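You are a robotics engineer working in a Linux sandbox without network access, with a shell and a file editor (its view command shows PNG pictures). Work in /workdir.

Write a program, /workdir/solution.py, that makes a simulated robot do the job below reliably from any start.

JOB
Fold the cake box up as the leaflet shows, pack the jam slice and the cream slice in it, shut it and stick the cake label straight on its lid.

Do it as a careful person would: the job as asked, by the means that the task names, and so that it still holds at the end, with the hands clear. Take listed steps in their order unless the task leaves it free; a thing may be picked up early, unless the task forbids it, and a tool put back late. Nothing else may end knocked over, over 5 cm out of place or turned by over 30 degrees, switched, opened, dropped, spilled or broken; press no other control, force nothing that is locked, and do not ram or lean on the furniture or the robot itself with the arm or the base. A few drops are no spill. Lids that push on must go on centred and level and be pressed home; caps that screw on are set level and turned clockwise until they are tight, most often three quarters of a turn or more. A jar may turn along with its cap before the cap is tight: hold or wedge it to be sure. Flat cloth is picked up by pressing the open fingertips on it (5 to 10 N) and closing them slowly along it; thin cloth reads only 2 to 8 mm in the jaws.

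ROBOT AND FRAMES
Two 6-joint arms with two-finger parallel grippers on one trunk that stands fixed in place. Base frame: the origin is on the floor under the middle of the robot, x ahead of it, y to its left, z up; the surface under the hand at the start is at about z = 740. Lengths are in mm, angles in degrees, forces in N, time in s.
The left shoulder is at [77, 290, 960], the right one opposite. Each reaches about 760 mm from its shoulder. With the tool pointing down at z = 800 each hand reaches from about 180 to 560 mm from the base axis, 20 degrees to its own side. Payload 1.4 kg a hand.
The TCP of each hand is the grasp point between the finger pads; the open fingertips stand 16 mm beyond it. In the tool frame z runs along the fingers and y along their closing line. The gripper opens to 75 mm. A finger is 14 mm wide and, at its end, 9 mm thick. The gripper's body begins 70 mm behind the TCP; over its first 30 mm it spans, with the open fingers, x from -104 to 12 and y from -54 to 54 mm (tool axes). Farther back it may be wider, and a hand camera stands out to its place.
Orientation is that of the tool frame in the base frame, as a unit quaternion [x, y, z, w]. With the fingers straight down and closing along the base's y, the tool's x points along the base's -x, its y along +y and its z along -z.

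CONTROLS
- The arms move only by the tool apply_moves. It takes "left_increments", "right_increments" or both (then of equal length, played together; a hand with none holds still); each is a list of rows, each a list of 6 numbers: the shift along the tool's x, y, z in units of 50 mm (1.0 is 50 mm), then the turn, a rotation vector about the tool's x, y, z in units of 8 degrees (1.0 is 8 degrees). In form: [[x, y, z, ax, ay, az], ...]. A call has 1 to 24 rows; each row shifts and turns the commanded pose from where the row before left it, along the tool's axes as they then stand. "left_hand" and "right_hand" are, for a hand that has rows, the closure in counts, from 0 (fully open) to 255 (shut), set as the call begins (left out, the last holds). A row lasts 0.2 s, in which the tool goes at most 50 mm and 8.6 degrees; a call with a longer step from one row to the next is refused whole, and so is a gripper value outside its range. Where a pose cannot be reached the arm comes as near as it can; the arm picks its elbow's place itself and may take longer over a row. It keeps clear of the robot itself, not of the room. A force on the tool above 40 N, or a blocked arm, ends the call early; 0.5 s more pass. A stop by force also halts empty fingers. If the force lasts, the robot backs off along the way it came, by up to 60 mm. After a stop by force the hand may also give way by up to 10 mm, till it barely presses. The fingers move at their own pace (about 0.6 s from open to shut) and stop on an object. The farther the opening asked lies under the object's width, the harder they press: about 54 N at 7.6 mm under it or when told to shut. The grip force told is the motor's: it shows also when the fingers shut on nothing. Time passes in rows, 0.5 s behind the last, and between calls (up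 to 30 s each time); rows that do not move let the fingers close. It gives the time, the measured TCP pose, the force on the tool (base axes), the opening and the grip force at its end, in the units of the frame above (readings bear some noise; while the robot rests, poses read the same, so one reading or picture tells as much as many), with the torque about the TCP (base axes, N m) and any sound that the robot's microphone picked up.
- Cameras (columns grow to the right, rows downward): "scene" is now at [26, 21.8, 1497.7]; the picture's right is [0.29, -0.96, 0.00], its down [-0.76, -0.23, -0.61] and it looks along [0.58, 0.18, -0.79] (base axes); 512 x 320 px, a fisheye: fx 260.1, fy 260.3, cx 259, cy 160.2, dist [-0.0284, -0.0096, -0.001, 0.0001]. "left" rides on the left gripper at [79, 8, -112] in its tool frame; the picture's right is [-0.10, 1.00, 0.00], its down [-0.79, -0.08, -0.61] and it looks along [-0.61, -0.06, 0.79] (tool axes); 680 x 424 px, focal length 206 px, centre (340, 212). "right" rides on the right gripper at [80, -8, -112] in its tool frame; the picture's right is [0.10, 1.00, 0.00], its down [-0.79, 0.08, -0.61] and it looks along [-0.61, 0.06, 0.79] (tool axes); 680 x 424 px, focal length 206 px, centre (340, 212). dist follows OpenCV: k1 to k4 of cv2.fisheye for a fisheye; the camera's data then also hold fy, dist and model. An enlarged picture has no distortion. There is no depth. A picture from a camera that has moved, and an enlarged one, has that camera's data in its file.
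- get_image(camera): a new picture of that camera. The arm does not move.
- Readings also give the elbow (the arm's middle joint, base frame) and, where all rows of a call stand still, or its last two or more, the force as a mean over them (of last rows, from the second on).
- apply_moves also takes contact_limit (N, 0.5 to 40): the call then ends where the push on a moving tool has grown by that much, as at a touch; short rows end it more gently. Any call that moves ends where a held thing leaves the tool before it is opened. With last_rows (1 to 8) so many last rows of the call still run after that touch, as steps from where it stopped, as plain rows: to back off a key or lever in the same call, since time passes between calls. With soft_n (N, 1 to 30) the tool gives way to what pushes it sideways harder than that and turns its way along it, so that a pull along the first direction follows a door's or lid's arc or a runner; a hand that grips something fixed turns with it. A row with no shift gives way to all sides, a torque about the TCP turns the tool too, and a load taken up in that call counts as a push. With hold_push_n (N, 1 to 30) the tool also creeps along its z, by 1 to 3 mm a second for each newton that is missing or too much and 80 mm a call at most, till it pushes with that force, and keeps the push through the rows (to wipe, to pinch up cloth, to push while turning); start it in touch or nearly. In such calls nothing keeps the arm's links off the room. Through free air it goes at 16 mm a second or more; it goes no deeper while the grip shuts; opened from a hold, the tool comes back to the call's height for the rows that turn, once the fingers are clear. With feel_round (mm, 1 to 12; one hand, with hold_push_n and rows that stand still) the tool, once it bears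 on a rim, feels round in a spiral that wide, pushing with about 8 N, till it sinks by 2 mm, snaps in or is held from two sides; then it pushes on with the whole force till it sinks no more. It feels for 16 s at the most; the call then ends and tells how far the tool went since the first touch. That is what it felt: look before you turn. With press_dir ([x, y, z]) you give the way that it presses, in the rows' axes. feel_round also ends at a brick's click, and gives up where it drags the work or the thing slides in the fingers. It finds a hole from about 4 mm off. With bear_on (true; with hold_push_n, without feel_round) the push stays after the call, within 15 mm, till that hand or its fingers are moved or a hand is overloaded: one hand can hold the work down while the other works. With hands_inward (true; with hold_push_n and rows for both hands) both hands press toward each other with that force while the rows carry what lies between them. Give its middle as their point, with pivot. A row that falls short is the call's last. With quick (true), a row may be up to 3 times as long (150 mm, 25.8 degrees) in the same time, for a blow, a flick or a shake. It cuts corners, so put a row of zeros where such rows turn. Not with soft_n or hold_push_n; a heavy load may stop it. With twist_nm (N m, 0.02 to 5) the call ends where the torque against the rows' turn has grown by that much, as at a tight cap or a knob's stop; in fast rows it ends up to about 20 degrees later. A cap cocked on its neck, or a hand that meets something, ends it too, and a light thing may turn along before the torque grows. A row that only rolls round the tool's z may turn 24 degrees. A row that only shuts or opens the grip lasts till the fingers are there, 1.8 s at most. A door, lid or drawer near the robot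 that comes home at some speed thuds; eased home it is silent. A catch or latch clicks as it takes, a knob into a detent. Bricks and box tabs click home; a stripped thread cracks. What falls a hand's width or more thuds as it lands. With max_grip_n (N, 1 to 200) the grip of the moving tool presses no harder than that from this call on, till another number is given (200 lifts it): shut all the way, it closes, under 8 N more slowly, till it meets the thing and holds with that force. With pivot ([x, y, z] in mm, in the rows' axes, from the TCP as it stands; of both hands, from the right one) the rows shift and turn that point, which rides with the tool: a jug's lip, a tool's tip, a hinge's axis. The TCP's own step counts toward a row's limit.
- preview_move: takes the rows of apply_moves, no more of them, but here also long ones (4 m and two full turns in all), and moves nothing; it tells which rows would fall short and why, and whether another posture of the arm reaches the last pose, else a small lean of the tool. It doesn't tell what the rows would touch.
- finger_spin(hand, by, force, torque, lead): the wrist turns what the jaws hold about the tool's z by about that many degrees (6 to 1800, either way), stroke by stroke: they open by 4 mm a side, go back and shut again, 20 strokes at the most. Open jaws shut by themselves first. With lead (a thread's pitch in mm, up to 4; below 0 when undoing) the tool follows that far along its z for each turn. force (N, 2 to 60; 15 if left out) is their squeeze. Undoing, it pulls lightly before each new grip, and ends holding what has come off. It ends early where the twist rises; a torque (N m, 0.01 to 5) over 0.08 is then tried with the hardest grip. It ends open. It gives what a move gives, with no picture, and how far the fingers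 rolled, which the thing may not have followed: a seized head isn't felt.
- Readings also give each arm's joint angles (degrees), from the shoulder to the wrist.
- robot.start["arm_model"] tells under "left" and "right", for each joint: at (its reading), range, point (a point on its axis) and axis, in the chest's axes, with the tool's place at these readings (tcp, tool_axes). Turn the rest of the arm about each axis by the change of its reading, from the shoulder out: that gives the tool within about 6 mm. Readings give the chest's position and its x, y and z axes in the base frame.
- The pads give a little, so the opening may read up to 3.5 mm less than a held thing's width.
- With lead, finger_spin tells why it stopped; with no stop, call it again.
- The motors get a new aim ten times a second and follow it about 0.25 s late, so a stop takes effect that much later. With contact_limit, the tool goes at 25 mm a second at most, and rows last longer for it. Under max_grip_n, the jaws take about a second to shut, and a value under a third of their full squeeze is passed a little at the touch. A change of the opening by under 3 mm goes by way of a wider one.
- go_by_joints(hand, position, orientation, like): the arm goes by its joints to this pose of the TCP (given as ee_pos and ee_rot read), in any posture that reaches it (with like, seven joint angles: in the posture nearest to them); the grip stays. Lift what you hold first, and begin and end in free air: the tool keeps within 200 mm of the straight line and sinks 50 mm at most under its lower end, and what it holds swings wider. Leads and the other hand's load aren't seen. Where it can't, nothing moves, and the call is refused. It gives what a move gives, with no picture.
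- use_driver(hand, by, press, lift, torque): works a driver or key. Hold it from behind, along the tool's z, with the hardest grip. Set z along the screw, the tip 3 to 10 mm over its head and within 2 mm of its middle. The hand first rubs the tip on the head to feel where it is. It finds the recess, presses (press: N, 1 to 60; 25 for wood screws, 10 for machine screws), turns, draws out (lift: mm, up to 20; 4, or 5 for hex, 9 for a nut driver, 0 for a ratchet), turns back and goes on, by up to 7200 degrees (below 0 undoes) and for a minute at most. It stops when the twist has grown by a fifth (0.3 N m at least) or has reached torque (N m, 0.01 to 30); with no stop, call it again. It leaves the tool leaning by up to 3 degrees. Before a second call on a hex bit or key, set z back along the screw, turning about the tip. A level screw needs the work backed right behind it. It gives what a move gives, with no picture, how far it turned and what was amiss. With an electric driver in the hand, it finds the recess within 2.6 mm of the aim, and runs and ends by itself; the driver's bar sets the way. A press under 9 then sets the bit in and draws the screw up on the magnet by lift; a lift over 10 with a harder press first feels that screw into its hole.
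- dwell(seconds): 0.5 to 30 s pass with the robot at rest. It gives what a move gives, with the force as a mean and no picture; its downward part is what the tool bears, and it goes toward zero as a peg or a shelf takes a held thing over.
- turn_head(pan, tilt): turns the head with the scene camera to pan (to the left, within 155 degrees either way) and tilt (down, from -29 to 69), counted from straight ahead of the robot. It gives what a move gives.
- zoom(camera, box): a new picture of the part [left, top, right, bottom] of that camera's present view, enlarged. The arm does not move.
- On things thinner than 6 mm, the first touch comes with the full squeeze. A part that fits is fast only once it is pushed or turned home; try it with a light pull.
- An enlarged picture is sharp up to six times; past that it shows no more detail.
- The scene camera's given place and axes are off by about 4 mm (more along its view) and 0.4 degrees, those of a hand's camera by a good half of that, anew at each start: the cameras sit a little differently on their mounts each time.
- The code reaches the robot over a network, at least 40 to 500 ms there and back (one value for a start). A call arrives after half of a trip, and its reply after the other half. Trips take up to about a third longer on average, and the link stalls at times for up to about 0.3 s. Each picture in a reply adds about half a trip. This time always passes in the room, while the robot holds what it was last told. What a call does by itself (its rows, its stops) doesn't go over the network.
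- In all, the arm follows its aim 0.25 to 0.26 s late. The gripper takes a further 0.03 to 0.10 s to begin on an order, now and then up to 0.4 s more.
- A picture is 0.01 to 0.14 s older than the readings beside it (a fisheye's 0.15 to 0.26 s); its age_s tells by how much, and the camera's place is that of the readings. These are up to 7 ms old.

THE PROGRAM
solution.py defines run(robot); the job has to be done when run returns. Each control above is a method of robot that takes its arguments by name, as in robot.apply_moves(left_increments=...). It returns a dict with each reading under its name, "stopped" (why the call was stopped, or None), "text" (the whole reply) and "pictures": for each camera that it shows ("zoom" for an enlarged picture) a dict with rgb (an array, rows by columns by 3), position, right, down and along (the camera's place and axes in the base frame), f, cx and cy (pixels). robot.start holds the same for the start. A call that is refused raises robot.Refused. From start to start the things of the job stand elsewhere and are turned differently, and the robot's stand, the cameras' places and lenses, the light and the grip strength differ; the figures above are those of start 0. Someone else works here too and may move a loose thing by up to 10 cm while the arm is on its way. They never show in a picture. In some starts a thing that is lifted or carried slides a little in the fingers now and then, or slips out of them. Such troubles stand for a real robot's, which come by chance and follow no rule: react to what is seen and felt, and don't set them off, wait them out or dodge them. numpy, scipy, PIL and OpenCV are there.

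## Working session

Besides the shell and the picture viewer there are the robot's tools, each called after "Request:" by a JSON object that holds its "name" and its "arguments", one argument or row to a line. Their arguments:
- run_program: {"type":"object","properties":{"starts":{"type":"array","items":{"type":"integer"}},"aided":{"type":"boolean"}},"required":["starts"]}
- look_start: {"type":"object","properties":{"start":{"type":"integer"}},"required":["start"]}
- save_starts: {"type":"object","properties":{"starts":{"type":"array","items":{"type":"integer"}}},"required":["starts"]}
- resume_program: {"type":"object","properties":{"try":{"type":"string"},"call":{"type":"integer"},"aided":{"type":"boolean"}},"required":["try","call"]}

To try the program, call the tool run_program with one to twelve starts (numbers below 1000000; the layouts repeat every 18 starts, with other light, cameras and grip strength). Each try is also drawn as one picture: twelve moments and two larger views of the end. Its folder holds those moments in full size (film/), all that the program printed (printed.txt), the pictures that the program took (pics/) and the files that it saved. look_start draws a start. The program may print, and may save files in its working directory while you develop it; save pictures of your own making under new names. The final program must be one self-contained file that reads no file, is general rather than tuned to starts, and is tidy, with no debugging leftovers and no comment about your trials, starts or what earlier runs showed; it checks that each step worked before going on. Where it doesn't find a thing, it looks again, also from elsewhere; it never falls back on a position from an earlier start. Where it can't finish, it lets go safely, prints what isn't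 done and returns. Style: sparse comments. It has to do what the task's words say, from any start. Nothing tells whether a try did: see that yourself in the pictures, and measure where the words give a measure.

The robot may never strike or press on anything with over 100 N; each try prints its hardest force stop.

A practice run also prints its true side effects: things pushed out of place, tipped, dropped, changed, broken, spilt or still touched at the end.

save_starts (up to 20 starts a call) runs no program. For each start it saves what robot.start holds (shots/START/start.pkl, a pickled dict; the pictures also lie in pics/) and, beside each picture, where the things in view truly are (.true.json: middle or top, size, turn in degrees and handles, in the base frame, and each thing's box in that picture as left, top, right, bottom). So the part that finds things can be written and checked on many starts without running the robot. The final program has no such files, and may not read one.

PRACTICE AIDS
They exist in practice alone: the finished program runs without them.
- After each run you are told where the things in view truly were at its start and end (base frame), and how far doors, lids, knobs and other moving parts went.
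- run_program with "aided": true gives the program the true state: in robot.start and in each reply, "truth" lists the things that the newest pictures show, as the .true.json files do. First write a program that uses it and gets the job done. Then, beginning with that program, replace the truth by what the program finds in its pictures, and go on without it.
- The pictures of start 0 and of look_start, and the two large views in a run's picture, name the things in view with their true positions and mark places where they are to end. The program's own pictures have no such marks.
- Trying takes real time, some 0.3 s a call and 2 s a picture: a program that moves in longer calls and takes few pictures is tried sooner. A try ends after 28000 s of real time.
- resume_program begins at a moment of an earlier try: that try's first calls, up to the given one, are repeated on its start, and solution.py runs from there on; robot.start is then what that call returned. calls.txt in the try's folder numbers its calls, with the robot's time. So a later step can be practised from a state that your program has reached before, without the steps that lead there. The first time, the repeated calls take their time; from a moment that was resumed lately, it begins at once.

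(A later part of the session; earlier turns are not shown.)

Request:
{"name": "run_program", "arguments": {
  "starts": [0,5,7,10,14,2],
  "aided": true
}}

```text
start 0: the program crashed; ended at 106 s after 66 calls; force stops 1, the hardest at 40 N; side effects: bx box right side is still touched; bx box right inner is still touched; picture: runs/074_start0/film.png
truly, at the start (base frame, mm): cake box middle [426.0, -38.0, 741.0], turned -120.0 degrees; jam slice middle [343.0, 174.0, 753.0], turned -146.0 degrees; cake box inside top [430.0, -40.0, 742.0], turned -120.0 degrees; cream slice middle [386.0, 272.0, 753.0], turned -6.0 degrees; cake label middle [473.0, -425.0, 815.0], turned -106.0 degrees; cake box right wall top middle [357.0, -160.0, 741.0], turned to -0.0 degrees (shut 90.0, open 0.0); cake box right inner wall middle [343.0, -184.0, 741.0], turned to -0.0 degrees (shut 90.0, open 0.0); cake box right outer wall middle [371.0, -135.0, 741.0], turned to -0.0 degrees (shut 90.0, open 0.0); cake box right back ear middle [436.0, -162.0, 741.0], turned to 0.0 degrees (shut 90.0, open 0.0); cake box right front ear middle [314.0, -93.0, 741.0], turned to -0.0 degrees (shut 90.0, open 0.0); cake box left front ear middle [416.0, 86.0, 741.0], turned to -0.0 degrees (shut 90.0, open 0.0); cake box front wall middle [364.0, -2.0, 741.0], turned to 0.0 degrees (shut 90.0, open 0.0); cake box right lid wing middle [504.0, -193.0, 741.0], turned to 0.0 degrees (shut 90.0, open 0.0); cake box back wall middle [489.0, -73.0, 741.0], turned to -0.0 degrees (shut 90.0, open 0.0); cake box left outer wall middle [481.0, 60.0, 741.0], turned to -0.0 degrees (shut 90.0, open 0.0); cake box left wall top middle [495.0, 84.0, 741.0], turned to -0.0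 degrees (shut 90.0, open 0.0)
truly, at the end (base frame, mm): cake box middle [444.0, -14.0, 741.0], turned -123.0 degrees; jam slice middle [423.0, 379.0, 753.0], turned -180.0 degrees; cake box inside top [448.0, -16.0, 742.0], turned -123.0 degrees; cream slice middle [512.0, 326.0, 753.0], turned 0.0 degrees; cake label middle [473.0, -425.0, 815.0], turned -106.0 degrees; cake box right outer wall middle [383.0, -108.0, 742.0], turned to 2.1 degrees (shut 90.0, open 0.0); cake box right inner wall middle [356.0, -150.0, 760.0], turned to 28.1 degrees (shut 90.0, open 0.0); cake box right wall top middle [368.0, -132.0, 744.0], turned to 9.6 degrees (shut 90.0, open 0.0); cake box right front ear middle [329.0, -62.0, 741.0], turned to 0.2 degrees (shut 90.0, open 0.0); cake box right back ear middle [447.0, -139.0, 741.0], turned to 0.2 degrees (shut 90.0, open 0.0); cake box front wall middle [384.0, 25.0, 741.0], turned to 0.1 degrees (shut 90.0, open 0.0); cake box back wall middle [505.0, -54.0, 741.0], turned to 0.2 degrees (shut 90.0, open 0.0); cake box right lid wing middle [512.0, -174.0, 741.0], turned to 0.1 degrees (shut 90.0, open 0.0); cake box lid middle [564.0, -92.0, 741.0], turned to 0.1 degrees (shut 90.0, open 0.0); cake box left front ear middle [442.0, 110.0, 741.0], turned to -0.0 degrees (shut 90.0, open 0.0); cake box left outer wall middle [506.0, 79.0, 741.0], turned to 0.1 degrees (shut 90.0, open 0.0)
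truly, parts that move: cake box right wall top turns from 90 (shut) to 0 (open) degrees: -0 at the start, -0 to 31.6 on the way, 9.6 at the end; cake box right inner wall turns from 90 (shut) to 0 (open) degrees: -0 at the start, -0 to 28.2 on the way, 28.1 at the end; cake box right outer wall turns from 90 (shut) to 0 (open) degrees: -0 at the start, -0 to 2.1 on the way, 2.1 at the end; cake box right back ear turns from 90 (shut) to 0 (open) degrees: 0 at the start, 0 to 0.2 on the way, 0.2 at the end; cake box right front ear turns from 90 (shut) to 0 (open) degrees: -0 at the start, -0 to 0.2 on the way, 0.2 at the end; cake box left front ear turns from 90 (shut) to 0 (open) degrees: -0 at the start, -0 to -0 on the way, -0 at the end; cake box front wall turns from 90 (shut) to 0 (open) degrees: 0 at the start, 0 to 0.1 on the way, 0.1 at the end; cake box right lid wing turns from 90 (shut) to 0 (open) degrees: 0 at the start, 0 to 0.1 on the way, 0.1 at the end
0.91 [429.4 -28.4 740. ] -118.98645223866588 {'edge': 272.0, 'foot': 672.0, 'wall': 552.0, 'level': -0.027028560638427734}
jam slice 0.69 [344.8 181.6 767. ] -145 ([343.0, 174.0, 753.0], -146.0)
cream slice 0.6 [388.2 278.7 767. ] -6 ([386.0, 272.0, 753.0], -6.0)
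cake label 0.72 [ 476.  -412.6  815. ] -105 ([473.0, -425.0, 815.0], -106.0)
right 166 right 165 right 137 right 151 right 177 left 148 left 118 left 135 left 142 left 170 rms 0.63 [-4.3 -9.6 -0.3] [ 0.4 -0.  -0.  -2.8  0.7 -0.1 -0.   0.3 -0.9  1.1 -0.1  1.3  0.1  0.   0.2] [ 0.2  0.   0.1 -0.7  0.8  2.1  0.1 -0.1  0.1 -1.8  1.3  2.  -0.  -0.   0.1]
scene 179 [-3.9 -5.7  3.7] [-0.4 -3.  -0.3]
CAL 26 [-0.1 -0.6  0. ] 0.41647464146959157
  cake label 0.74 [ 51.4 -20.2   0. ] -1.4
  jam slice 0.9 [48.4  1.2  0. ] 0.0
  close jam slice 0.78 [0.4 1.6 0. ] -0.2
  took jam slice 34.41647464146959 0 41.5
  cream slice 0.74 [52.2  3.6  0. ] 0.5
  close cream slice 0.73 [ 2.1 -0.8  0. ] -0.8
  took cream slice -5.583525358530409 0 41.4
62 98 lift row=0 rwt=24 riw=17 | 426 -37 -119.0  [176 -17  30] [ 0  1 -1]
63 100 44 row=0 rwt=18 riw=17 | 429 -33 -119.0  [158 -20  12] [-10  -1  -7]
64 102 80 row=0 rwt=26 riw=18 | 431 -32 -119.0  [151 -20  18] [-12  -1   2]
65 103 120 row=0 rwt=32 riw=22 | 437 -28 -120.0  [140 -20  21] [-19   2  -8]
  [66] ['stopped in row 5 (right hand): the force on the tool passed its limit at 40 N (the readings are from after the stop); the commanded pose is now the measured one']
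Traceback (most recent call last):
  File "solution.py", line 167, in run
    try: main(b)
         ~~~~^^^
  File "solution.py", line 644, in main
    rest(b,prepare(b))
           ~~~~~~~^^^
  File "solution.py", line 637, in prepare
    clear_slices(b,poses); sideflap(b,first)
                           ~~~~~~~~^^^^^^^^^
  File "solution.py", line 401, in sideflap
    go(b,h,8,*[f(*p) for p in way]); st(b,way[-1][0],h,f.I,*nm)
    ~~^^^^^^^^^^^^^^^^^^^^^^^^^^^^^
  File "solution.py", line 373, in go
    return b.path(**{h:way},**kw)
           ~~~~~~^^^^^^^^^^^^^^^^
  File "solution.py", line 133, in path
    if r['stopped'] or 'out of reach' in r['text']: raise RuntimeError('cut short')
                                                    ^^^^^^^^^^^^^^^^^^^^^^^^^^^^^^^
RuntimeError: cut short

start 5: the program crashed; ended at 101 s after 63 calls; force stops 0; side effects: none; picture: runs/074_start5/film.png
truly, at the start (base frame, mm): cake box middle [320.0, -40.0, 741.0], turned -117.0 degrees; jam slice middle [238.0, 159.0, 753.0], turned -88.0 degrees; cake box inside top [323.0, -42.0, 742.0], turned -117.0 degrees; cream slice middle [375.0, 386.0, 753.0], turned 69.0 degrees; cake label middle [353.0, -340.0, 815.0], turned -98.0 degrees; cake box left inner wall middle [397.0, 109.0, 741.0], turned to -0.0 degrees (shut 90.0, open 0.0); cake box left wall top middle [384.0, 85.0, 741.0], turned to -0.0 degrees (shut 90.0, open 0.0); cake box left front ear middle [305.0, 84.0, 741.0], turned to -0.0 degrees (shut 90.0, open 0.0); cake box left outer wall middle [371.0, 60.0, 741.0], turned to -0.0 degrees (shut 90.0, open 0.0); cake box right back ear middle [335.0, -164.0, 741.0], turned to 0.0 degrees (shut 90.0, open 0.0); cake box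 right outer wall middle [269.0, -139.0, 741.0], turned to -0.0 degrees (shut 90.0, open 0.0); cake box right wall top middle [256.0, -165.0, 741.0], turned to -0.0 degrees (shut 90.0, open 0.0); cake box left back ear middle [430.0, 20.0, 741.0], turned to 0.0 degrees (shut 90.0, open 0.0); cake box right inner wall middle [243.0, -189.0, 741.0], turned to -0.0 degrees (shut 90.0, open 0.0); cake box back wall middle [384.0, -73.0, 741.0], turned to -0.0 degrees (shut 90.0, open 0.0); cake box right lid wing middle [403.0, -192.0, 741.0], turned to 0.0 degrees (shut 90.0, open 0.0)
truly, at the end (base frame, mm): cake box middle [317.0, -40.0, 741.0], turned -119.0 degrees; jam slice middle [470.0, 331.0, 753.0], turned 1.0 degrees; cake box inside top [321.0, -42.0, 742.0], turned -119.0 degrees; cream slice middle [375.0, 386.0, 753.0], turned 69.0 degrees; cake label middle [353.0, -340.0, 815.0], turned -98.0 degrees; label feeder middle [401.0, -347.0, 777.0], turned -98.0 degrees; cake box right inner wall middle [237.0, -188.0, 741.0], turned to -0.0 degrees (shut 90.0, open 0.0); cake box right back ear middle [330.0, -165.0, 741.0], turned to -0.0 degrees (shut 90.0, open 0.0); cake box right wall top middle [250.0, -164.0, 741.0], turned to -0.0 degrees (shut 90.0, open 0.0); cake box right lid wing middle [398.0, -194.0, 741.0], turned to -0.0 degrees (shut 90.0, open 0.0); cake box right outer wall middle [264.0, -139.0, 741.0], turned to 0.0 degrees (shut 90.0, open 0.0); cake box left inner wall middle [386.0, 87.0, 767.0], turned to 73.0 degrees (shut 90.0, open 0.0); cake box left front ear middle [305.0, 84.0, 741.0], turned to 0.2 degrees (shut 90.0, open 0.0); cake box right front ear middle [206.0, -97.0, 741.0], turned to -0.0 degrees (shut 90.0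, open 0.0); cake box left wall top middle [384.0, 83.0, 742.0], turned to 12.0 degrees (shut 90.0, open 0.0); cake box back wall middle [381.0, -75.0, 741.0], turned to 0.0 degrees (shut 90.0, open 0.0)
truly, parts that move: cake box left inner wall turns from 90 (shut) to 0 (open) degrees: -0 at the start, -0 to 141.2 on the way, 73 at the end; cake box left wall top turns from 90 (shut) to 0 (open) degrees: -0 at the start, -0 to 30 on the way, 12 at the end; cake box left front ear turns from 90 (shut) to 0 (open) degrees: -0 at the start, -0 to 0.2 on the way, 0.2 at the end; cake box left outer wall turns from 90 (shut) to 0 (open) degrees: -0 at the start, -0 to 0.1 on the way, -0 at the end; cake box right back ear turns from 90 (shut) to 0 (open) degrees: 0 at the start, 0 to 0 on the way, -0 at the end; cake box right outer wall turns from 90 (shut) to 0 (open) degrees: -0 at the start, -0 to -0 on the way, 0 at the end; cake box right wall top turns from 90 (shut) to 0 (open) degrees: -0 at the start, -0 to -0 on the way, -0 at the end; cake box left back ear turns from 90 (shut) to 0 (open) degrees: 0 at the start, 0 to 0.1 on the way, 0.1 at the end
box 0.91 [326.9 -38.2 740. ] -117.53126689683334 {'edge': 196.0, 'foot': 548.0, 'wall': 496.0, 'level': -0.07361173629760742}
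jam slice 0.74 [241.8 157.5 767. ] -88 ([238.0, 159.0, 753.0], -88.0)
cream slice 0.57 [380.3 384.9 767. ] 70 ([375.0, 386.0, 753.0], 69.0)
cake label 0.78 [ 358.4 -342.   815. ] -98 ([353.0, -340.0, 815.0], -98.0)
right 172 right 125 right 145 right 154 right 174 left 170 left 143 left 150 left 150 left 171 rms 0.84 [-4.9  1.5  0.2] [-0.4 -0.1 -0.2 -2.8 -2.4 -1.1  0.2 -0.4 -0.3  0.6  0.2  3.4  0.1 -0.  -0.2] [ 0.4 -0.   0.   5.5  1.4 -1.5 -0.1  0.3  0.2 -1.4 -1.8 -4.3 -0.1 -0.  -0.2]
scene 177 [-4.  -9.  -0.5] [-2.6 -1.  -1.1]
CAL 26 [-0.5  0.2  0. ] -0.1546703566397077
  cake label 0.74 [ 18.3 -61.5   0. ] -2.2
  jam slice 0.81 [ 14.4 -49.7   0. ] 0.2
  close jam slice 0.56 [-1.4  1.5  0. ] 1.9
  took jam slice -88.15467035663971 0 41.6
  cream slice 0.77 [ 14.1 -56.4   0. ] 0.1
53 87 lift low=0 lwt=18 liw=16 | 320 -40 -117.0  [-182  -17   31] [ 1  5 -2]
54 88 44 low=0 lwt=10 liw=13 | 317 -41 -118.0  [-176  -15   14] [ 9  2 -5]
55 90 80 low=0 lwt=30 liw=60 | 317 -41 -118.0  [-140  -16   35] [ 3 -3 -3]
56 91 120 low=0 lwt=28 liw=110 | 317 -41 -118.0  [-119  -19   24] [2 0 1]
57 93 155 low=0 lwt=10 liw=141 | 317 -41 -118.0  [-117  -19   18] [ 3  2 -9]
59 97 flap low=0 lwt=12 liw=73 | 317 -40 -119.0  [-175  -21   78] [0 1 2]
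Traceback (most recent call last):
  File "solution.py", line 167, in run
    try: main(b)
         ~~~~^^^
  File "solution.py", line 644, in main
    rest(b,prepare(b))
           ~~~~~~~^^^
  File "solution.py", line 638, in prepare
    where(b,*HANDS); need(b,**{('r' if backward else first[0])+'wt':(55,100)})
                     ~~~~^^^^^^^^^^^^^^^^^^^^^^^^^^^^^^^^^^^^^^^^^^^^^^^^^^^^^
  File "solution.py", line 507, in need
    if not lo<=a<=hi and not hasattr(type(b.r),'physical'): where(b,*HANDS); raise RuntimeError(f'{n}={a}')
                                                                             ^^^^^^^^^^^^^^^^^^^^^^^^^^^^^^
RuntimeError: lwt=12.0

start 7: the program crashed; ended at 474 s after 315 calls; force stops 0; side effects: bx box is still touched; bx box right inner is still touched; picture: runs/074_start7/film.png
truly, at the start (base frame, mm): cake box middle [379.0, -127.0, 741.0], turned 55.0 degrees; jam slice middle [387.0, 147.0, 753.0], turned -86.0 degrees; cake box inside top [376.0, -125.0, 742.0], turned 55.0 degrees; cream slice middle [286.0, 151.0, 753.0], turned -1.0 degrees; cake label middle [322.0, -426.0, 815.0], turned -68.0 degrees; cake box left wall top middle [299.0, -242.0, 741.0], turned to -0.0 degrees (shut 90.0, open 0.0); cake box left inner wall middle [283.0, -264.0, 741.0], turned to 0.0 degrees (shut 90.0, open 0.0); cake box right lid wing middle [317.0, 35.0, 741.0], turned to 0.0 degrees (shut 90.0, open 0.0); cake box left outer wall middle [315.0, -219.0, 741.0], turned to -0.0 degrees (shut 90.0, open 0.0); cake box left front ear middle [378.0, -252.0, 741.0], turned to -0.0 degrees (shut 90.0, open 0.0); cake box tuck flap middle [207.0, -6.0, 741.0], turned to -0.0 degrees (shut 90.0, open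 0.0); cake box lid middle [262.0, -45.0, 741.0], turned to -0.0 degrees (shut 90.0, open 0.0); cake box left back ear middle [263.0, -171.0, 741.0], turned to 0.0 degrees (shut 90.0, open 0.0); cake box right back ear middle [381.0, -2.0, 741.0], turned to 0.0 degrees (shut 90.0, open 0.0); label feeder middle [367.0, -408.0, 777.0], turned -68.0 degrees; cake box back wall middle [320.0, -86.0, 741.0], turned to -0.0 degrees (shut 90.0, open 0.0)
truly, at the end (base frame, mm): cake box middle [359.0, -11.0, 741.0], turned -90.0 degrees; jam slice middle [503.0, 337.0, 753.0], turned 0.0 degrees; cake box inside top [363.0, -11.0, 742.0], turned -90.0 degrees; cream slice middle [396.0, 361.0, 753.0], turned 0.0 degrees; cake box right inner wall middle [359.0, -78.0, 774.0], turned to 61.9 degrees (shut 90.0, open 0.0); cake box right outer wall middle [358.0, -98.0, 767.0], turned to 88.4 degrees (shut 90.0, open 0.0); cake box right front ear middle [327.0, -95.0, 769.0], turned to 88.9 degrees (shut 90.0, open 0.0); cake box right wall top middle [358.0, -96.0, 793.0], turned to 80.8 degrees (shut 90.0, open 0.0); cake box front wall middle [308.0, -11.0, 766.0], turned to 78.6 degrees (shut 90.0, open 0.0); cake box right back ear middle [394.0, -96.0, 770.0], turned to 88.8 degrees (shut 90.0, open 0.0); cake box left front ear middle [328.0, 77.0, 769.0], turned to 76.3 degrees (shut 90.0, open 0.0); cake box back wall middle [414.0, -12.0, 765.0], turned to 69.8 degrees (shut 90.0, open 0.0); cake box left back ear middle [396.0, 77.0, 770.0], turned to 75.5 degrees (shut 90.0, open 0.0); cake box left outer wall middle [360.0, 101.0, 741.0], turned to 0.9 degrees (shut 90.0, open 0.0); cake box left wall top middle [360.0, 127.0, 744.0], turned to 65.9 degrees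 (shut 90.0, open 0.0); cake box left inner wall middle [360.0, 137.0, 770.0], turned to 1.8 degrees (shut 90.0, open 0.0)
truly, parts that move: cake box left wall top turns from 90 (shut) to 0 (open) degrees: -0 at the start, -0 to 146.5 on the way, 65.9 at the end; cake box left inner wall turns from 90 (shut) to 0 (open) degrees: 0 at the start, 0 to 15.4 on the way, 1.8 at the end; cake box right lid wing turns from 90 (shut) to 0 (open) degrees: 0 at the start, 0 to 170.8 on the way, 79 at the end; cake box left outer wall turns from 90 (shut) to 0 (open) degrees: -0 at the start, -1.6 to 1 on the way, 0.9 at the end; cake box left front ear turns from 90 (shut) to 0 (open) degrees: -0 at the start, -47 to 149.3 on the way, 76.3 at the end; cake box tuck flap turns from 90 (shut) to 0 (open) degrees: -0 at the start, -0 to 115.9 on the way, 44.5 at the end; cake box lid turns from 90 (shut) to 0 (open) degrees: -0 at the start, -123.2 to 7.9 on the way, -66.5 at the end; cake box left back ear turns from 90 (shut) to 0 (open) degrees: 0 at the start, -29.7 to 148 on the way, 75.5 at the end
]
280 422 grip fw=83 lfe=8 | 363 -12 -92.0  [-118  -40   26] [4 4 0]
281 426 152 fw=90 lfe=149 | 360 -11 -91.0  [-56 -28  27] [ 4  1 -1]
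285 431 ear fw=85 lfe=76 | 359 -11 -90.0  [-87 -26  81] [2 1 3]
290 437 at bw=88? lbe=-11 llw=89 l=-68? | 358 -11 -90.0  [-110   67   29] [-1 -6 -1]
292 440 grip bw=88? lbe=12 llw=92 l=-68? | 361 -12 -91.0  [-116   39   26] [ 0 -2  1]
293 444 152 bw=88 lbe=148 llw=80 l=-66 | 359 -12 -90.0 1 [-54  26  26] [ 8  6 -1]
297 449 ear bw=88? lbe=76 llw=80? l=-66? | 359 -12 -91.0  [-88 -12  79] [-2 -4  0]
304 456 pull fw=81 bw=74 rfe=81 rbe=76 row=55 rwt=45 riw=2 | 359 -12 -91.0  [109  -8  67] [0 0 1]
310 461 free fw=81 bw=73 rfe=77 rbe=76 row=24 rwt=70 riw=4 | 359 -12 -91.0  [150  -5   8] [ 1 -1  0]
311 465 75 fw=78 bw=70 rfe=88 rbe=87 row=85 rwt=70 riw=4 | 359 -12 -90.0  [89  3 44] [-2  1  0]
312 467 tilt fw=78 bw=70 rfe=88 rbe=87 row=84 rwt=70 riw=4 | 359 -11 -90.0  [90 -4 41] [ 1  0 -2]
314 472 down fw=78 bw=70 rfe=89 rbe=89 row=88 rwt=81 riw=62 | 359 -11 -90.0  [86 -9  4] [  0   1 -10]
  [315] ['left hand out of reach, approached as far as the arm can: row 4 (row 4: the arm would meet the other arm; short by 18.0 mm and 0.0 degrees)']
Traceback (most recent call last):
  File "solution.py", line 167, in run
    try: main(b)
         ~~~~^^^
  File "solution.py", line 644, in main
    rest(b,prepare(b))
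    ~~~~^^^^^^^^^^^^^^
  File "solution.py", line 649, in rest
    holder(b,'left'); side(b,'right',True); unpin(b,'left'); where(b,*HANDS); need(b,row=(83,97),riw=(78,105))
                      ~~~~^^^^^^^^^^^^^^^^
  File "solution.py", line 485, in side
    if first: unpin(b,OTHER[h],100); ears_down(b,OTHER[h]); b.expect(*nm[2:])
              ~~~~~^^^^^^^^^^^^^^^^
  File "solution.py", line 379, in unpin
    P,R,I,_=b.mem['pin',h]; go(b,h,25,tip(P,R,I,-Z*3),tip(P+Z*8,R,I),45,tip(P+Z*up,R,I))
                            ~~^^^^^^^^^^^^^^^^^^^^^^^^^^^^^^^^^^^^^^^^^^^^^^^^^^^^^^^^^^
  File "solution.py", line 373, in go
    return b.path(**{h:way},**kw)
           ~~~~~~^^^^^^^^^^^^^^^^
  File "solution.py", line 133, in path
    if r['stopped'] or 'out of reach' in r['text']: raise RuntimeError('cut short')
                                                    ^^^^^^^^^^^^^^^^^^^^^^^^^^^^^^^
RuntimeError: cut short

start 10: the program crashed; ended at 352 s after 237 calls; force stops 0; side effects: none; picture: runs/074_start10/film.png
truly, at the start (base frame, mm): cake box middle [427.0, -31.0, 741.0], turned -57.0 degrees; jam slice middle [444.0, 286.0, 753.0], turned -169.0 degrees; cake box inside top [430.0, -29.0, 742.0], turned -57.0 degrees; cream slice middle [578.0, 171.0, 755.0], turned -43.0 degrees; cake label middle [336.0, -307.0, 815.0], turned -120.0 degrees; cake box right front ear middle [424.0, -156.0, 741.0], turned to -0.0 degrees (shut 90.0, open 0.0); cake box front wall middle [367.0, -70.0, 741.0], turned to -0.0 degrees (shut 90.0, open 0.0); label feeder middle [378.0, -331.0, 777.0], turned -120.0 degrees; cake box right outer wall middle [488.0, -125.0, 741.0], turned to -0.0 degrees (shut 90.0, open 0.0); cake box right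 wall top middle [503.0, -149.0, 741.0], turned to -0.0 degrees (shut 90.0, open 0.0); cake box right inner wall middle [518.0, -172.0, 741.0], turned to -0.0 degrees (shut 90.0, open 0.0); cake box left front ear middle [312.0, 17.0, 741.0], turned to -0.0 degrees (shut 90.0, open 0.0); cake box right back ear middle [542.0, -80.0, 741.0], turned to 0.0 degrees (shut 90.0, open 0.0); cake box back wall middle [488.0, 8.0, 741.0], turned to -0.0 degrees (shut 90.0, open 0.0); cake box left outer wall middle [366.0, 63.0, 741.0], turned to 0.0 degrees (shut 90.0, open 0.0); cake box left wall top middle [351.0, 87.0, 741.0], turned to -0.0 degrees (shut 90.0, open 0.0)
truly, at the end (base frame, mm): cake box middle [307.0, -29.0, 741.0], turned -51.0 degrees; jam slice middle [400.0, 382.0, 753.0], turned -179.0 degrees; cake box inside top [310.0, -27.0, 742.0], turned -51.0 degrees; cream slice middle [496.0, 339.0, 753.0], turned 1.0 degrees; cake label middle [336.0, -307.0, 815.0], turned -120.0 degrees; cake box left lid wing middle [338.0, 96.0, 819.0], turned to 87.7 degrees (shut 90.0, open 0.0); cake box right lid wing middle [437.0, -27.0, 819.0], turned to 83.3 degrees (shut 90.0, open 0.0); cake box left back ear middle [289.0, 88.0, 763.0], turned to -18.3 degrees (shut 90.0, open 0.0); cake box right back ear middle [417.0, -72.0, 763.0], turned to -19.1 degrees (shut 90.0, open 0.0); cake box right inner wall middle [398.0, -143.0, 770.0], turned to 7.3 degrees (shut 90.0, open 0.0); cake box right wall top middle [393.0, -138.0, 744.0], turned to 67.5 degrees (shut 90.0, open 0.0); cake box lid middle [389.0, 37.0, 800.0], turned to -60.7 degrees (shut 90.0, open 0.0); cake box right outer wall middle [377.0, -117.0, 741.0], turned to 0.2 degrees (shut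 90.0, open 0.0); cake box tuck flap middle [433.0, 72.0, 828.0], turned to 44.1 degrees (shut 90.0, open 0.0); cake box right front ear middle [341.0, -123.0, 766.0], turned to 54.0 degrees (shut 90.0, open 0.0); cake box left outer wall middle [237.0, 58.0, 741.0], turned to -0.8 degrees (shut 90.0, open 0.0)
truly, parts that move: cake box right front ear turns from 90 (shut) to 0 (open) degrees: -0 at the start, -46.8 to 115.6 on the way, 54 at the end; cake box front wall turns from 90 (shut) to 0 (open) degrees: -0 at the start, -0 to 155.6 on the way, 86.1 at the end; cake box right outer wall turns from 90 (shut) to 0 (open) degrees: -0 at the start, -0.1 to 1.5 on the way, 0.2 at the end; cake box right wall top turns from 90 (shut) to 0 (open) degrees: -0 at the start, -0 to 144.6 on the way, 67.5 at the end; cake box right inner wall turns from 90 (shut) to 0 (open) degrees: -0 at the start, -0 to 24.6 on the way, 7.3 at the end; cake box left front ear turns from 90 (shut) to 0 (open) degrees: -0 at the start, -46.8 to 0.2 on the way, -31.7 at the end; cake box right back ear turns from 90 (shut) to 0 (open) degrees: 0 at the start, -24.8 to 0.2 on the way, -19.1 at the end; cake box back wall turns from 90 (shut) to 0 (open) degrees: -0 at the start, -0 to 155.2 on the way, 72.2 at the end
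2 rbe=0? | 361 18 -1.0  [-21  74 106] [  3 -13  -5]
187 276 (165, 56, 76, 14, 0) fw=18 bw=155 l=-116 tf=41 rbe=0? | 361 18 -1.0  [-21  69 102] [  0 -13  -9]
188 278 (95, 0, 100, 2) fw=18 bw=103 l=-101 tf=95 rbe=0? | 361 18 -1.0  [-20 121  77] [ 3 -5 -2]
189 280 (90, 45, 100, 0, 1) fw=18 bw=91 l=-50 tf=59 rbe=0? | 360 18 -1.0  [-20 108 135] [ 3 -5  4]
192 283 back fw=18 bw=78 l=-51 tf=46 rbe=0? | 361 19 -1.0  [-22 111 173] [ 3 -3  3]
199 291 pin fw=18 lfe=0 rfe=0? bw=78 l=-51 | 361 19 -1.0  [-33  28  -1] [  2  -2 -15]
200 295 120 fw=123 lfe=0 rfe=0 bw=78 l=-51 | 361 19 -1.0  [-33 -26  35] [-3  4 -3]
201 299 168 fw=156 lfe=-47 rfe=-47 bw=78 l=-51 | 361 19 -1.0  [-34 -14  18] [  0   6 -21]
204 305 front fw=86 lfe=-32 rfe=-32 bw=78 l=-51 | 361 19 -1.0  [-32 -68  75] [-3  0  3]
214 322 carried | 363 -6 -89.0 1 [142  -1  80] [ 2 -5  1]
228 334 at fw=85 rfe=-32 | 369 -33 -86.0  [107 -67  29] [ 4 -1 -2]
230 338 grip fw=89 rfe=-12 | 320 -20 -55.0  [115 -31  28] [-2  2 -1]
231 342 152 fw=91 rfe=116 | 308 -30 -51.0 1 [ 56 -32  27] [ 1 -1 -2]
235 347 ear fw=86 rfe=54 | 307 -29 -51.0  [ 86 -26  84] [ 1 -2  0]
  [237] ['right hand out of reach, approached as far as the arm can: row 17 (row 17: joint 6 at its end (1 is at the shoulder); short by 5.0 mm and 5.0 degrees)']
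Traceback (most recent call last):
  File "solution.py", line 167, in run
    try: main(b)
         ~~~~^^^
  File "solution.py", line 644, in main
    rest(b,prepare(b))
    ~~~~^^^^^^^^^^^^^^
  File "solution.py", line 647, in rest
    where(b,*HANDS); clamp(b,'left'); ear(b,'right',-1); ear(b,'right',1); unclamp(b,'left'); need(b,rfe=(60,100),rbe=(60,100))
                                                         ~~~^^^^^^^^^^^^^
  File "solution.py", line 457, in ear
    go(b,h,e(a0,up=65,**k),e(a0,up=32,**k),gap=gap); b.settle(h,n=1); peek(b,h); go(b,h,15,e(a0,**k)); b.expect(*nm[:2]); st(b,'at',h,I,*nm)
    ~~^^^^^^^^^^^^^^^^^^^^^^^^^^^^^^^^^^^^^^^^^^^^^
  File "solution.py", line 373, in go
    return b.path(**{h:way},**kw)
           ~~~~~~^^^^^^^^^^^^^^^^
  File "solution.py", line 133, in path
    if r['stopped'] or 'out of reach' in r['text']: raise RuntimeError('cut short')
                                                    ^^^^^^^^^^^^^^^^^^^^^^^^^^^^^^^
RuntimeError: cut short

start 14: the program crashed; ended at 467 s after 283 calls; force stops 0; side effects: bx box right inner is still touched; picture: runs/074_start14/film.png
truly, at the start (base frame, mm): cake box middle [442.0, 21.0, 741.0], turned -96.0 degrees; jam slice middle [642.0, 169.0, 753.0], turned 116.0 degrees; cake box inside top [446.0, 21.0, 742.0], turned -96.0 degrees; cream slice middle [507.0, 240.0, 755.0], turned -115.0 degrees; cake label middle [553.0, -289.0, 815.0], turned -89.0 degrees; cake box right front ear middle [362.0, -74.0, 741.0], turned to -0.0 degrees (shut 90.0, open 0.0); cake box left front ear middle [383.0, 131.0, 741.0], turned to -0.0 degrees (shut 90.0, open 0.0); cake box left wall top middle [456.0, 161.0, 741.0], turned to -0.0 degrees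 (shut 90.0, open 0.0); cake box left inner wall middle [459.0, 188.0, 741.0], turned to -0.0 degrees (shut 90.0, open 0.0); cake box left outer wall middle [454.0, 133.0, 741.0], turned to -0.0 degrees (shut 90.0, open 0.0); cake box right outer wall middle [430.0, -90.0, 741.0], turned to -0.0 degrees (shut 90.0, open 0.0); cake box right wall top middle [428.0, -118.0, 741.0], turned to -0.0 degrees (shut 90.0, open 0.0); cake box right inner wall middle [425.0, -146.0, 741.0], turned to -0.0 degrees (shut 90.0, open 0.0); cake box front wall middle [371.0, 29.0, 741.0], turned to -0.0 degrees (shut 90.0, open 0.0); cake box left back ear middle [522.0, 116.0, 741.0], turned to 0.0 degrees (shut 90.0, open 0.0); cake box right back ear middle [501.0, -89.0, 741.0], turned to 0.0 degrees (shut 90.0, open 0.0)
truly, at the end (base frame, mm): cake box middle [276.0, -168.0, 806.0], turned -80.0 degrees; jam slice middle [477.0, 385.0, 753.0], turned 179.0 degrees; cake box inside top [280.0, -167.0, 806.0], turned -80.0 degrees; cream slice middle [373.0, 371.0, 753.0], turned 0.0 degrees; cake label middle [553.0, -289.0, 815.0], turned -89.0 degrees; cake box right inner wall middle [304.0, -282.0, 910.0], turned to 3.8 degrees (shut 90.0, open 0.0); cake box right wall top middle [297.0, -282.0, 883.0], turned to 51.5 degrees (shut 90.0, open 0.0); cake box right outer wall middle [292.0, -260.0, 867.0], turned to 0.3 degrees (shut 90.0, open 0.0); cake box right front ear middle [264.0, -225.0, 885.0], turned to 76.1 degrees (shut 90.0, open 0.0); cake box right back ear middle [337.0, -224.0, 866.0], turned to 75.8 degrees (shut 90.0, open 0.0); cake box right lid wing middle [418.0, -204.0, 862.0], turned to 81.4 degrees (shut 90.0, open 0.0); cake box front wall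 middle [233.0, -153.0, 840.0], turned to 78.0 degrees (shut 90.0, open 0.0); cake box back wall middle [339.0, -156.0, 807.0], turned to 57.4 degrees (shut 90.0, open 0.0); cake box lid middle [399.0, -148.0, 804.0], turned to -63.9 degrees (shut 90.0, open 0.0); cake box left front ear middle [239.0, -81.0, 791.0], turned to 84.4 degrees (shut 90.0, open 0.0); cake box tuck flap middle [461.0, -143.0, 794.0], turned to 45.3 degrees (shut 90.0, open 0.0)
truly, parts that move: cake box right front ear turns from 90 (shut) to 0 (open) degrees: -0 at the start, -40.4 to 148 on the way, 76.1 at the end; cake box left front ear turns from 90 (shut) to 0 (open) degrees: -0 at the start, -40.4 to 148.7 on the way, 84.4 at the end; cake box left wall top turns from 90 (shut) to 0 (open) degrees: -0 at the start, -0 to 140.9 on the way, 65.4 at the end; cake box left inner wall turns from 90 (shut) to 0 (open) degrees: -0 at the start, -0 to 23.4 on the way, 7.7 at the end; cake box left outer wall turns from 90 (shut) to 0 (open) degrees: -0 at the start, -0.3 to 66.9 on the way, 25.2 at the end; cake box right outer wall turns from 90 (shut) to 0 (open) degrees: -0 at the start, -2.8 to 0.7 on the way, 0.3 at the end; cake box right wall top turns from 90 (shut) to 0 (open) degrees: -0 at the start, -0 to 145.1 on the way, 51.5 at the end; cake box right inner wall turns from 90 (shut) to 0 (open) degrees: -0 at the start, -0 to 18.8 on the way, 3.8 at the end
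  5 -19]
200 340 front fw=84 lfe=-28 rfe=-28 bw=74 l=-56 | 385 -69 0.0  [-35 -65  77] [-2 -1  1]
210 358 carried | 379 3 -90.0  [142  -1  80] [ 1 -2  1]
224 374 at fw=84 rfe=-28 | 378 6 -90.0  [109 -66  29] [-1  0 -1]
226 379 grip fw=90 rfe=20 | 378 5 -90.0  [114 -35  27] [-1  1  0]
227 383 152 fw=90 rfe=148 | 378 5 -90.0  [ 59 -30  26] [ 0 -1 -1]
231 388 ear fw=84 rfe=76 | 378 5 -90.0  [ 86 -26  82] [-1  0  2]
236 395 at bw=72? rbe=-12 rlw=90 l=-57? | 378 5 -90.0  [109  68  30] [ 1 -6 -1]
238 399 grip bw=72? rbe=12 rlw=88 l=-57? | 379 5 -89.0  [116  40  26] [ 1 -6  0]
239 403 152 bw=88 rbe=148 rlw=81 l=-70 | 377 5 -90.0  [54 26 26] [-3  3 -1]
243 408 ear bw=88? rbe=76 rlw=81? l=-70? | 378 5 -89.0  [ 87 -14  79] [ 1 -1  1]
260 428 at fw=84 lfe=-28 | 375 4 -89.0  [-110  -68   28] [-1  1 -1]
262 432 grip fw=83 lfe=8 | 379 5 -91.0  [-117  -38   26] [3 4 0]
  [263] ['stopped in row 15 (left hand): the held thing left the tool; the commanded pose is now the measured one']
264 438 152 fw=88 lfe=149 | 382 6 -91.0 1 [-60 -23  29] [ 5  2 -3]
268 443 ear fw=85 lfe=78 | 382 6 -91.0 1 [-88 -22  82] [4 1 3]
273 449 at bw=88? lbe=-12 llw=86 l=-70? | 381 6 -90.0 1 [-111   71   30] [ 1  0 -1]
275 453 grip bw=88? lbe=-6 llw=85 l=-70? | 373 6 -88.0  [-120   47   27] [ 2 -2  1]
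  [276] ['stopped in row 10 (left hand): the held thing left the tool; the commanded pose is now the measured one']
277 458 152 bw=55 lbe=-3 llw=85 l=-70? | 360 2 -85.0  [-65  28  31] [13 10 -3]
281 464 ear bw=55? lbe=-3 llw=85? l=-70? | 371 5 -89.0 1 [-86 -19  78] [2 0 1]
Traceback (most recent call last):
  File "solution.py", line 167, in run
    try: main(b)
         ~~~~^^^
  File "solution.py", line 644, in main
    rest(b,prepare(b))
    ~~~~^^^^^^^^^^^^^^
  File "solution.py", line 648, in rest
    where(b,*HANDS); clamp(b,'right'); ear(b,'left',-1); ear(b,'left',1); need(b,lfe=(60,100),lbe=(60,100))
                                                                          ~~~~^^^^^^^^^^^^^^^^^^^^^^^^^^^^^
  File "solution.py", line 507, in need
    if not lo<=a<=hi and not hasattr(type(b.r),'physical'): where(b,*HANDS); raise RuntimeError(f'{n}={a}')
                                                                             ^^^^^^^^^^^^^^^^^^^^^^^^^^^^^^
RuntimeError: lbe=-3.0

start 2: the program crashed; ended at 438 s after 285 calls; force stops 0; side effects: bx box right inner is still touched; picture: runs/074_start2/film.png
truly, at the start (base frame, mm): cake box middle [313.0, -47.0, 741.0], turned -83.0 degrees; jam slice middle [420.0, 278.0, 753.0], turned -59.0 degrees; cake box inside top [317.0, -47.0, 742.0], turned -83.0 degrees; cream slice middle [436.0, 150.0, 753.0], turned 60.0 degrees; cake label middle [436.0, -386.0, 815.0], turned -119.0 degrees; cake box left inner wall middle [293.0, 120.0, 741.0], turned to -0.0 degrees (shut 90.0, open 0.0); cake box left wall top middle [297.0, 92.0, 741.0], turned to -0.0 degrees (shut 90.0, open 0.0); cake box left outer wall middle [300.0, 64.0, 741.0], turned to -0.0 degrees (shut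 90.0, open 0.0); cake box left back ear middle [371.0, 64.0, 741.0], turned to 0.0 degrees (shut 90.0, open 0.0); cake box left front ear middle [231.0, 47.0, 741.0], turned to -0.0 degrees (shut 90.0, open 0.0); cake box right outer wall middle [327.0, -158.0, 741.0], turned to -0.0 degrees (shut 90.0, open 0.0); cake box left lid wing middle [445.0, 66.0, 741.0], turned to 0.0 degrees (shut 90.0, open 0.0); cake box right front ear middle [256.0, -158.0, 741.0], turned to -0.0 degrees (shut 90.0, open 0.0); cake box right wall top middle [330.0, -186.0, 741.0], turned to -0.0 degrees (shut 90.0, open 0.0); cake box right back ear middle [395.0, -141.0, 741.0], turned to 0.0 degrees (shut 90.0, open 0.0); cake box front wall middle [242.0, -56.0, 741.0], turned to 0.0 degrees (shut 90.0, open 0.0)
truly, at the end (base frame, mm): cake box middle [284.0, -160.0, 819.0], turned -83.0 degrees; jam slice middle [397.0, 328.0, 753.0], turned 0.0 degrees; cake box inside top [288.0, -159.0, 819.0], turned -83.0 degrees; cream slice middle [505.0, 328.0, 753.0], turned -180.0 degrees; cake label middle [436.0, -386.0, 815.0], turned -119.0 degrees; cake box right inner wall middle [304.0, -283.0, 912.0], turned to 27.7 degrees (shut 90.0, open 0.0); cake box right wall top middle [297.0, -282.0, 885.0], turned to 39.9 degrees (shut 90.0, open 0.0); cake box right outer wall middle [295.0, -257.0, 874.0], turned to -11.2 degrees (shut 90.0, open 0.0); cake box right front ear middle [269.0, -219.0, 895.0], turned to 75.4 degrees (shut 90.0, open 0.0); cake box right back ear middle [343.0, -219.0, 880.0], turned to 75.0 degrees (shut 90.0, open 0.0); cake box right lid wing middle [425.0, -202.0, 878.0], turned to 76.0 degrees (shut 90.0, open 0.0); cake box front wall middle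 [240.0, -145.0, 851.0], turned to 79.3 degrees (shut 90.0, open 0.0); cake box back wall middle [348.0, -150.0, 822.0], turned to 55.2 degrees (shut 90.0, open 0.0); cake box lid middle [409.0, -143.0, 821.0], turned to -62.6 degrees (shut 90.0, open 0.0); cake box left front ear middle [250.0, -69.0, 802.0], turned to 73.1 degrees (shut 90.0, open 0.0); cake box tuck flap middle [472.0, -140.0, 813.0], turned to 44.7 degrees (shut 90.0, open 0.0)
truly, parts that move: cake box left inner wall turns from 90 (shut) to 0 (open) degrees: -0 at the start, -0 to 45.5 on the way, 21.1 at the end; cake box left wall top turns from 90 (shut) to 0 (open) degrees: -0 at the start, -0 to 125.5 on the way, 64 at the end; cake box left outer wall turns from 90 (shut) to 0 (open) degrees: -0 at the start, -1.5 to 9.7 on the way, 7.2 at the end; cake box left back ear turns from 90 (shut) to 0 (open) degrees: 0 at the start, -34.1 to 0.3 on the way, -4 at the end; cake box left front ear turns from 90 (shut) to 0 (open) degrees: -0 at the start, -51.4 to 140.8 on the way, 73.1 at the end; cake box right outer wall turns from 90 (shut) to 0 (open) degrees: -0 at the start, -41.6 to 1.1 on the way, -11.2 at the end; cake box left lid wing turns from 90 (shut) to 0 (open) degrees: 0 at the start, 0 to 162.5 on the way, 83.1 at the end; cake box right front ear turns from 90 (shut) to 0 (open) degrees: -0 at the start, -51.4 to 147.5 on the way, 75.4 at the end
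200 315 168 fw=157 lfe=-51 rfe=-51 bw=74 l=-54 | 357 -62 -1.0  [-31 -11  19] [ -5   5 -18]
203 321 front fw=85 lfe=-34 rfe=-34 bw=74 l=-54 | 357 -61 -1.0  [-32 -67  75] [-4  1  3]
213 338 carried | 342 -11 -90.0  [143   2  80] [-1 -3  2]
227 353 at fw=85 rfe=-34 | 342 -9 -90.0  [109 -63  28] [ 2 -3 -1]
229 357 grip fw=90 rfe=20 | 343 -11 -90.0  [116 -34  26] [-3  0  1]
230 361 152 fw=89 rfe=148 | 344 -10 -89.0  [ 59 -28  26] [-1 -1 -1]
234 366 ear fw=85 rfe=76 | 343 -10 -90.0  [ 86 -23  82] [-2 -1  3]
239 372 at bw=74? rbe=-15 rlw=93 l=-54? | 343 -10 -90.0  [110  70  29] [ 0 -6 -1]
241 375 grip bw=74? rbe=13 rlw=95 l=-54? | 346 -10 -89.0  [116  43  26] [ 0 -3  2]
242 379 152 bw=88 rbe=147 rlw=76 l=-63 | 344 -10 -90.0  [57 29 26] [-6  3 -1]
246 384 ear bw=88? rbe=75 rlw=76? l=-63? | 344 -10 -89.0  [ 88 -12  79] [ 0 -3  1]
263 402 at fw=85 lfe=-34 | 343 -10 -90.0  [-108  -69   28] [ 0  2 -1]
265 406 grip fw=85 lfe=6 | 347 -10 -92.0  [-116  -41   26] [ 4  6 -1]
266 411 152 fw=80 lfe=141 | 349 -12 -93.0 10 [-62 -26  25] [ 4  3 -1]
270 415 ear fw=79 lfe=73 | 347 -7 -91.0 3 [-89 -25  83] [6 4 3]
275 422 at bw=88? lbe=-12 llw=91 l=-63? | 347 -7 -91.0 3 [-112   69   32] [ 3  3 -2]
277 425 grip bw=88? lbe=-6 llw=83 l=-63? | 338 -7 -88.0 4 [-118   47   27] [1 0 1]
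  [278] ['stopped in row 8 (left hand): the held thing left the tool; the commanded pose is now the measured one']
279 431 152 bw=55 lbe=-4 llw=83? l=-63? | 338 -15 -91.0 3 [-55  22  22] [3 4 0]
283 435 ear bw=55? lbe=-4 llw=83? l=-63? | 338 -15 -91.0 3 [-91 -18  76] [ 1 -3  1]
Traceback (most recent call last):
  File "solution.py", line 167, in run
    try: main(b)
         ~~~~^^^
  File "solution.py", line 644, in main
    rest(b,prepare(b))
    ~~~~^^^^^^^^^^^^^^
  File "solution.py", line 648, in rest
    where(b,*HANDS); clamp(b,'right'); ear(b,'left',-1); ear(b,'left',1); need(b,lfe=(60,100),lbe=(60,100))
                                                                          ~~~~^^^^^^^^^^^^^^^^^^^^^^^^^^^^^
  File "solution.py", line 507, in need
    if not lo<=a<=hi and not hasattr(type(b.r),'physical'): where(b,*HANDS); raise RuntimeError(f'{n}={a}')
                                                                             ^^^^^^^^^^^^^^^^^^^^^^^^^^^^^^
RuntimeError: lbe=-4.0
```

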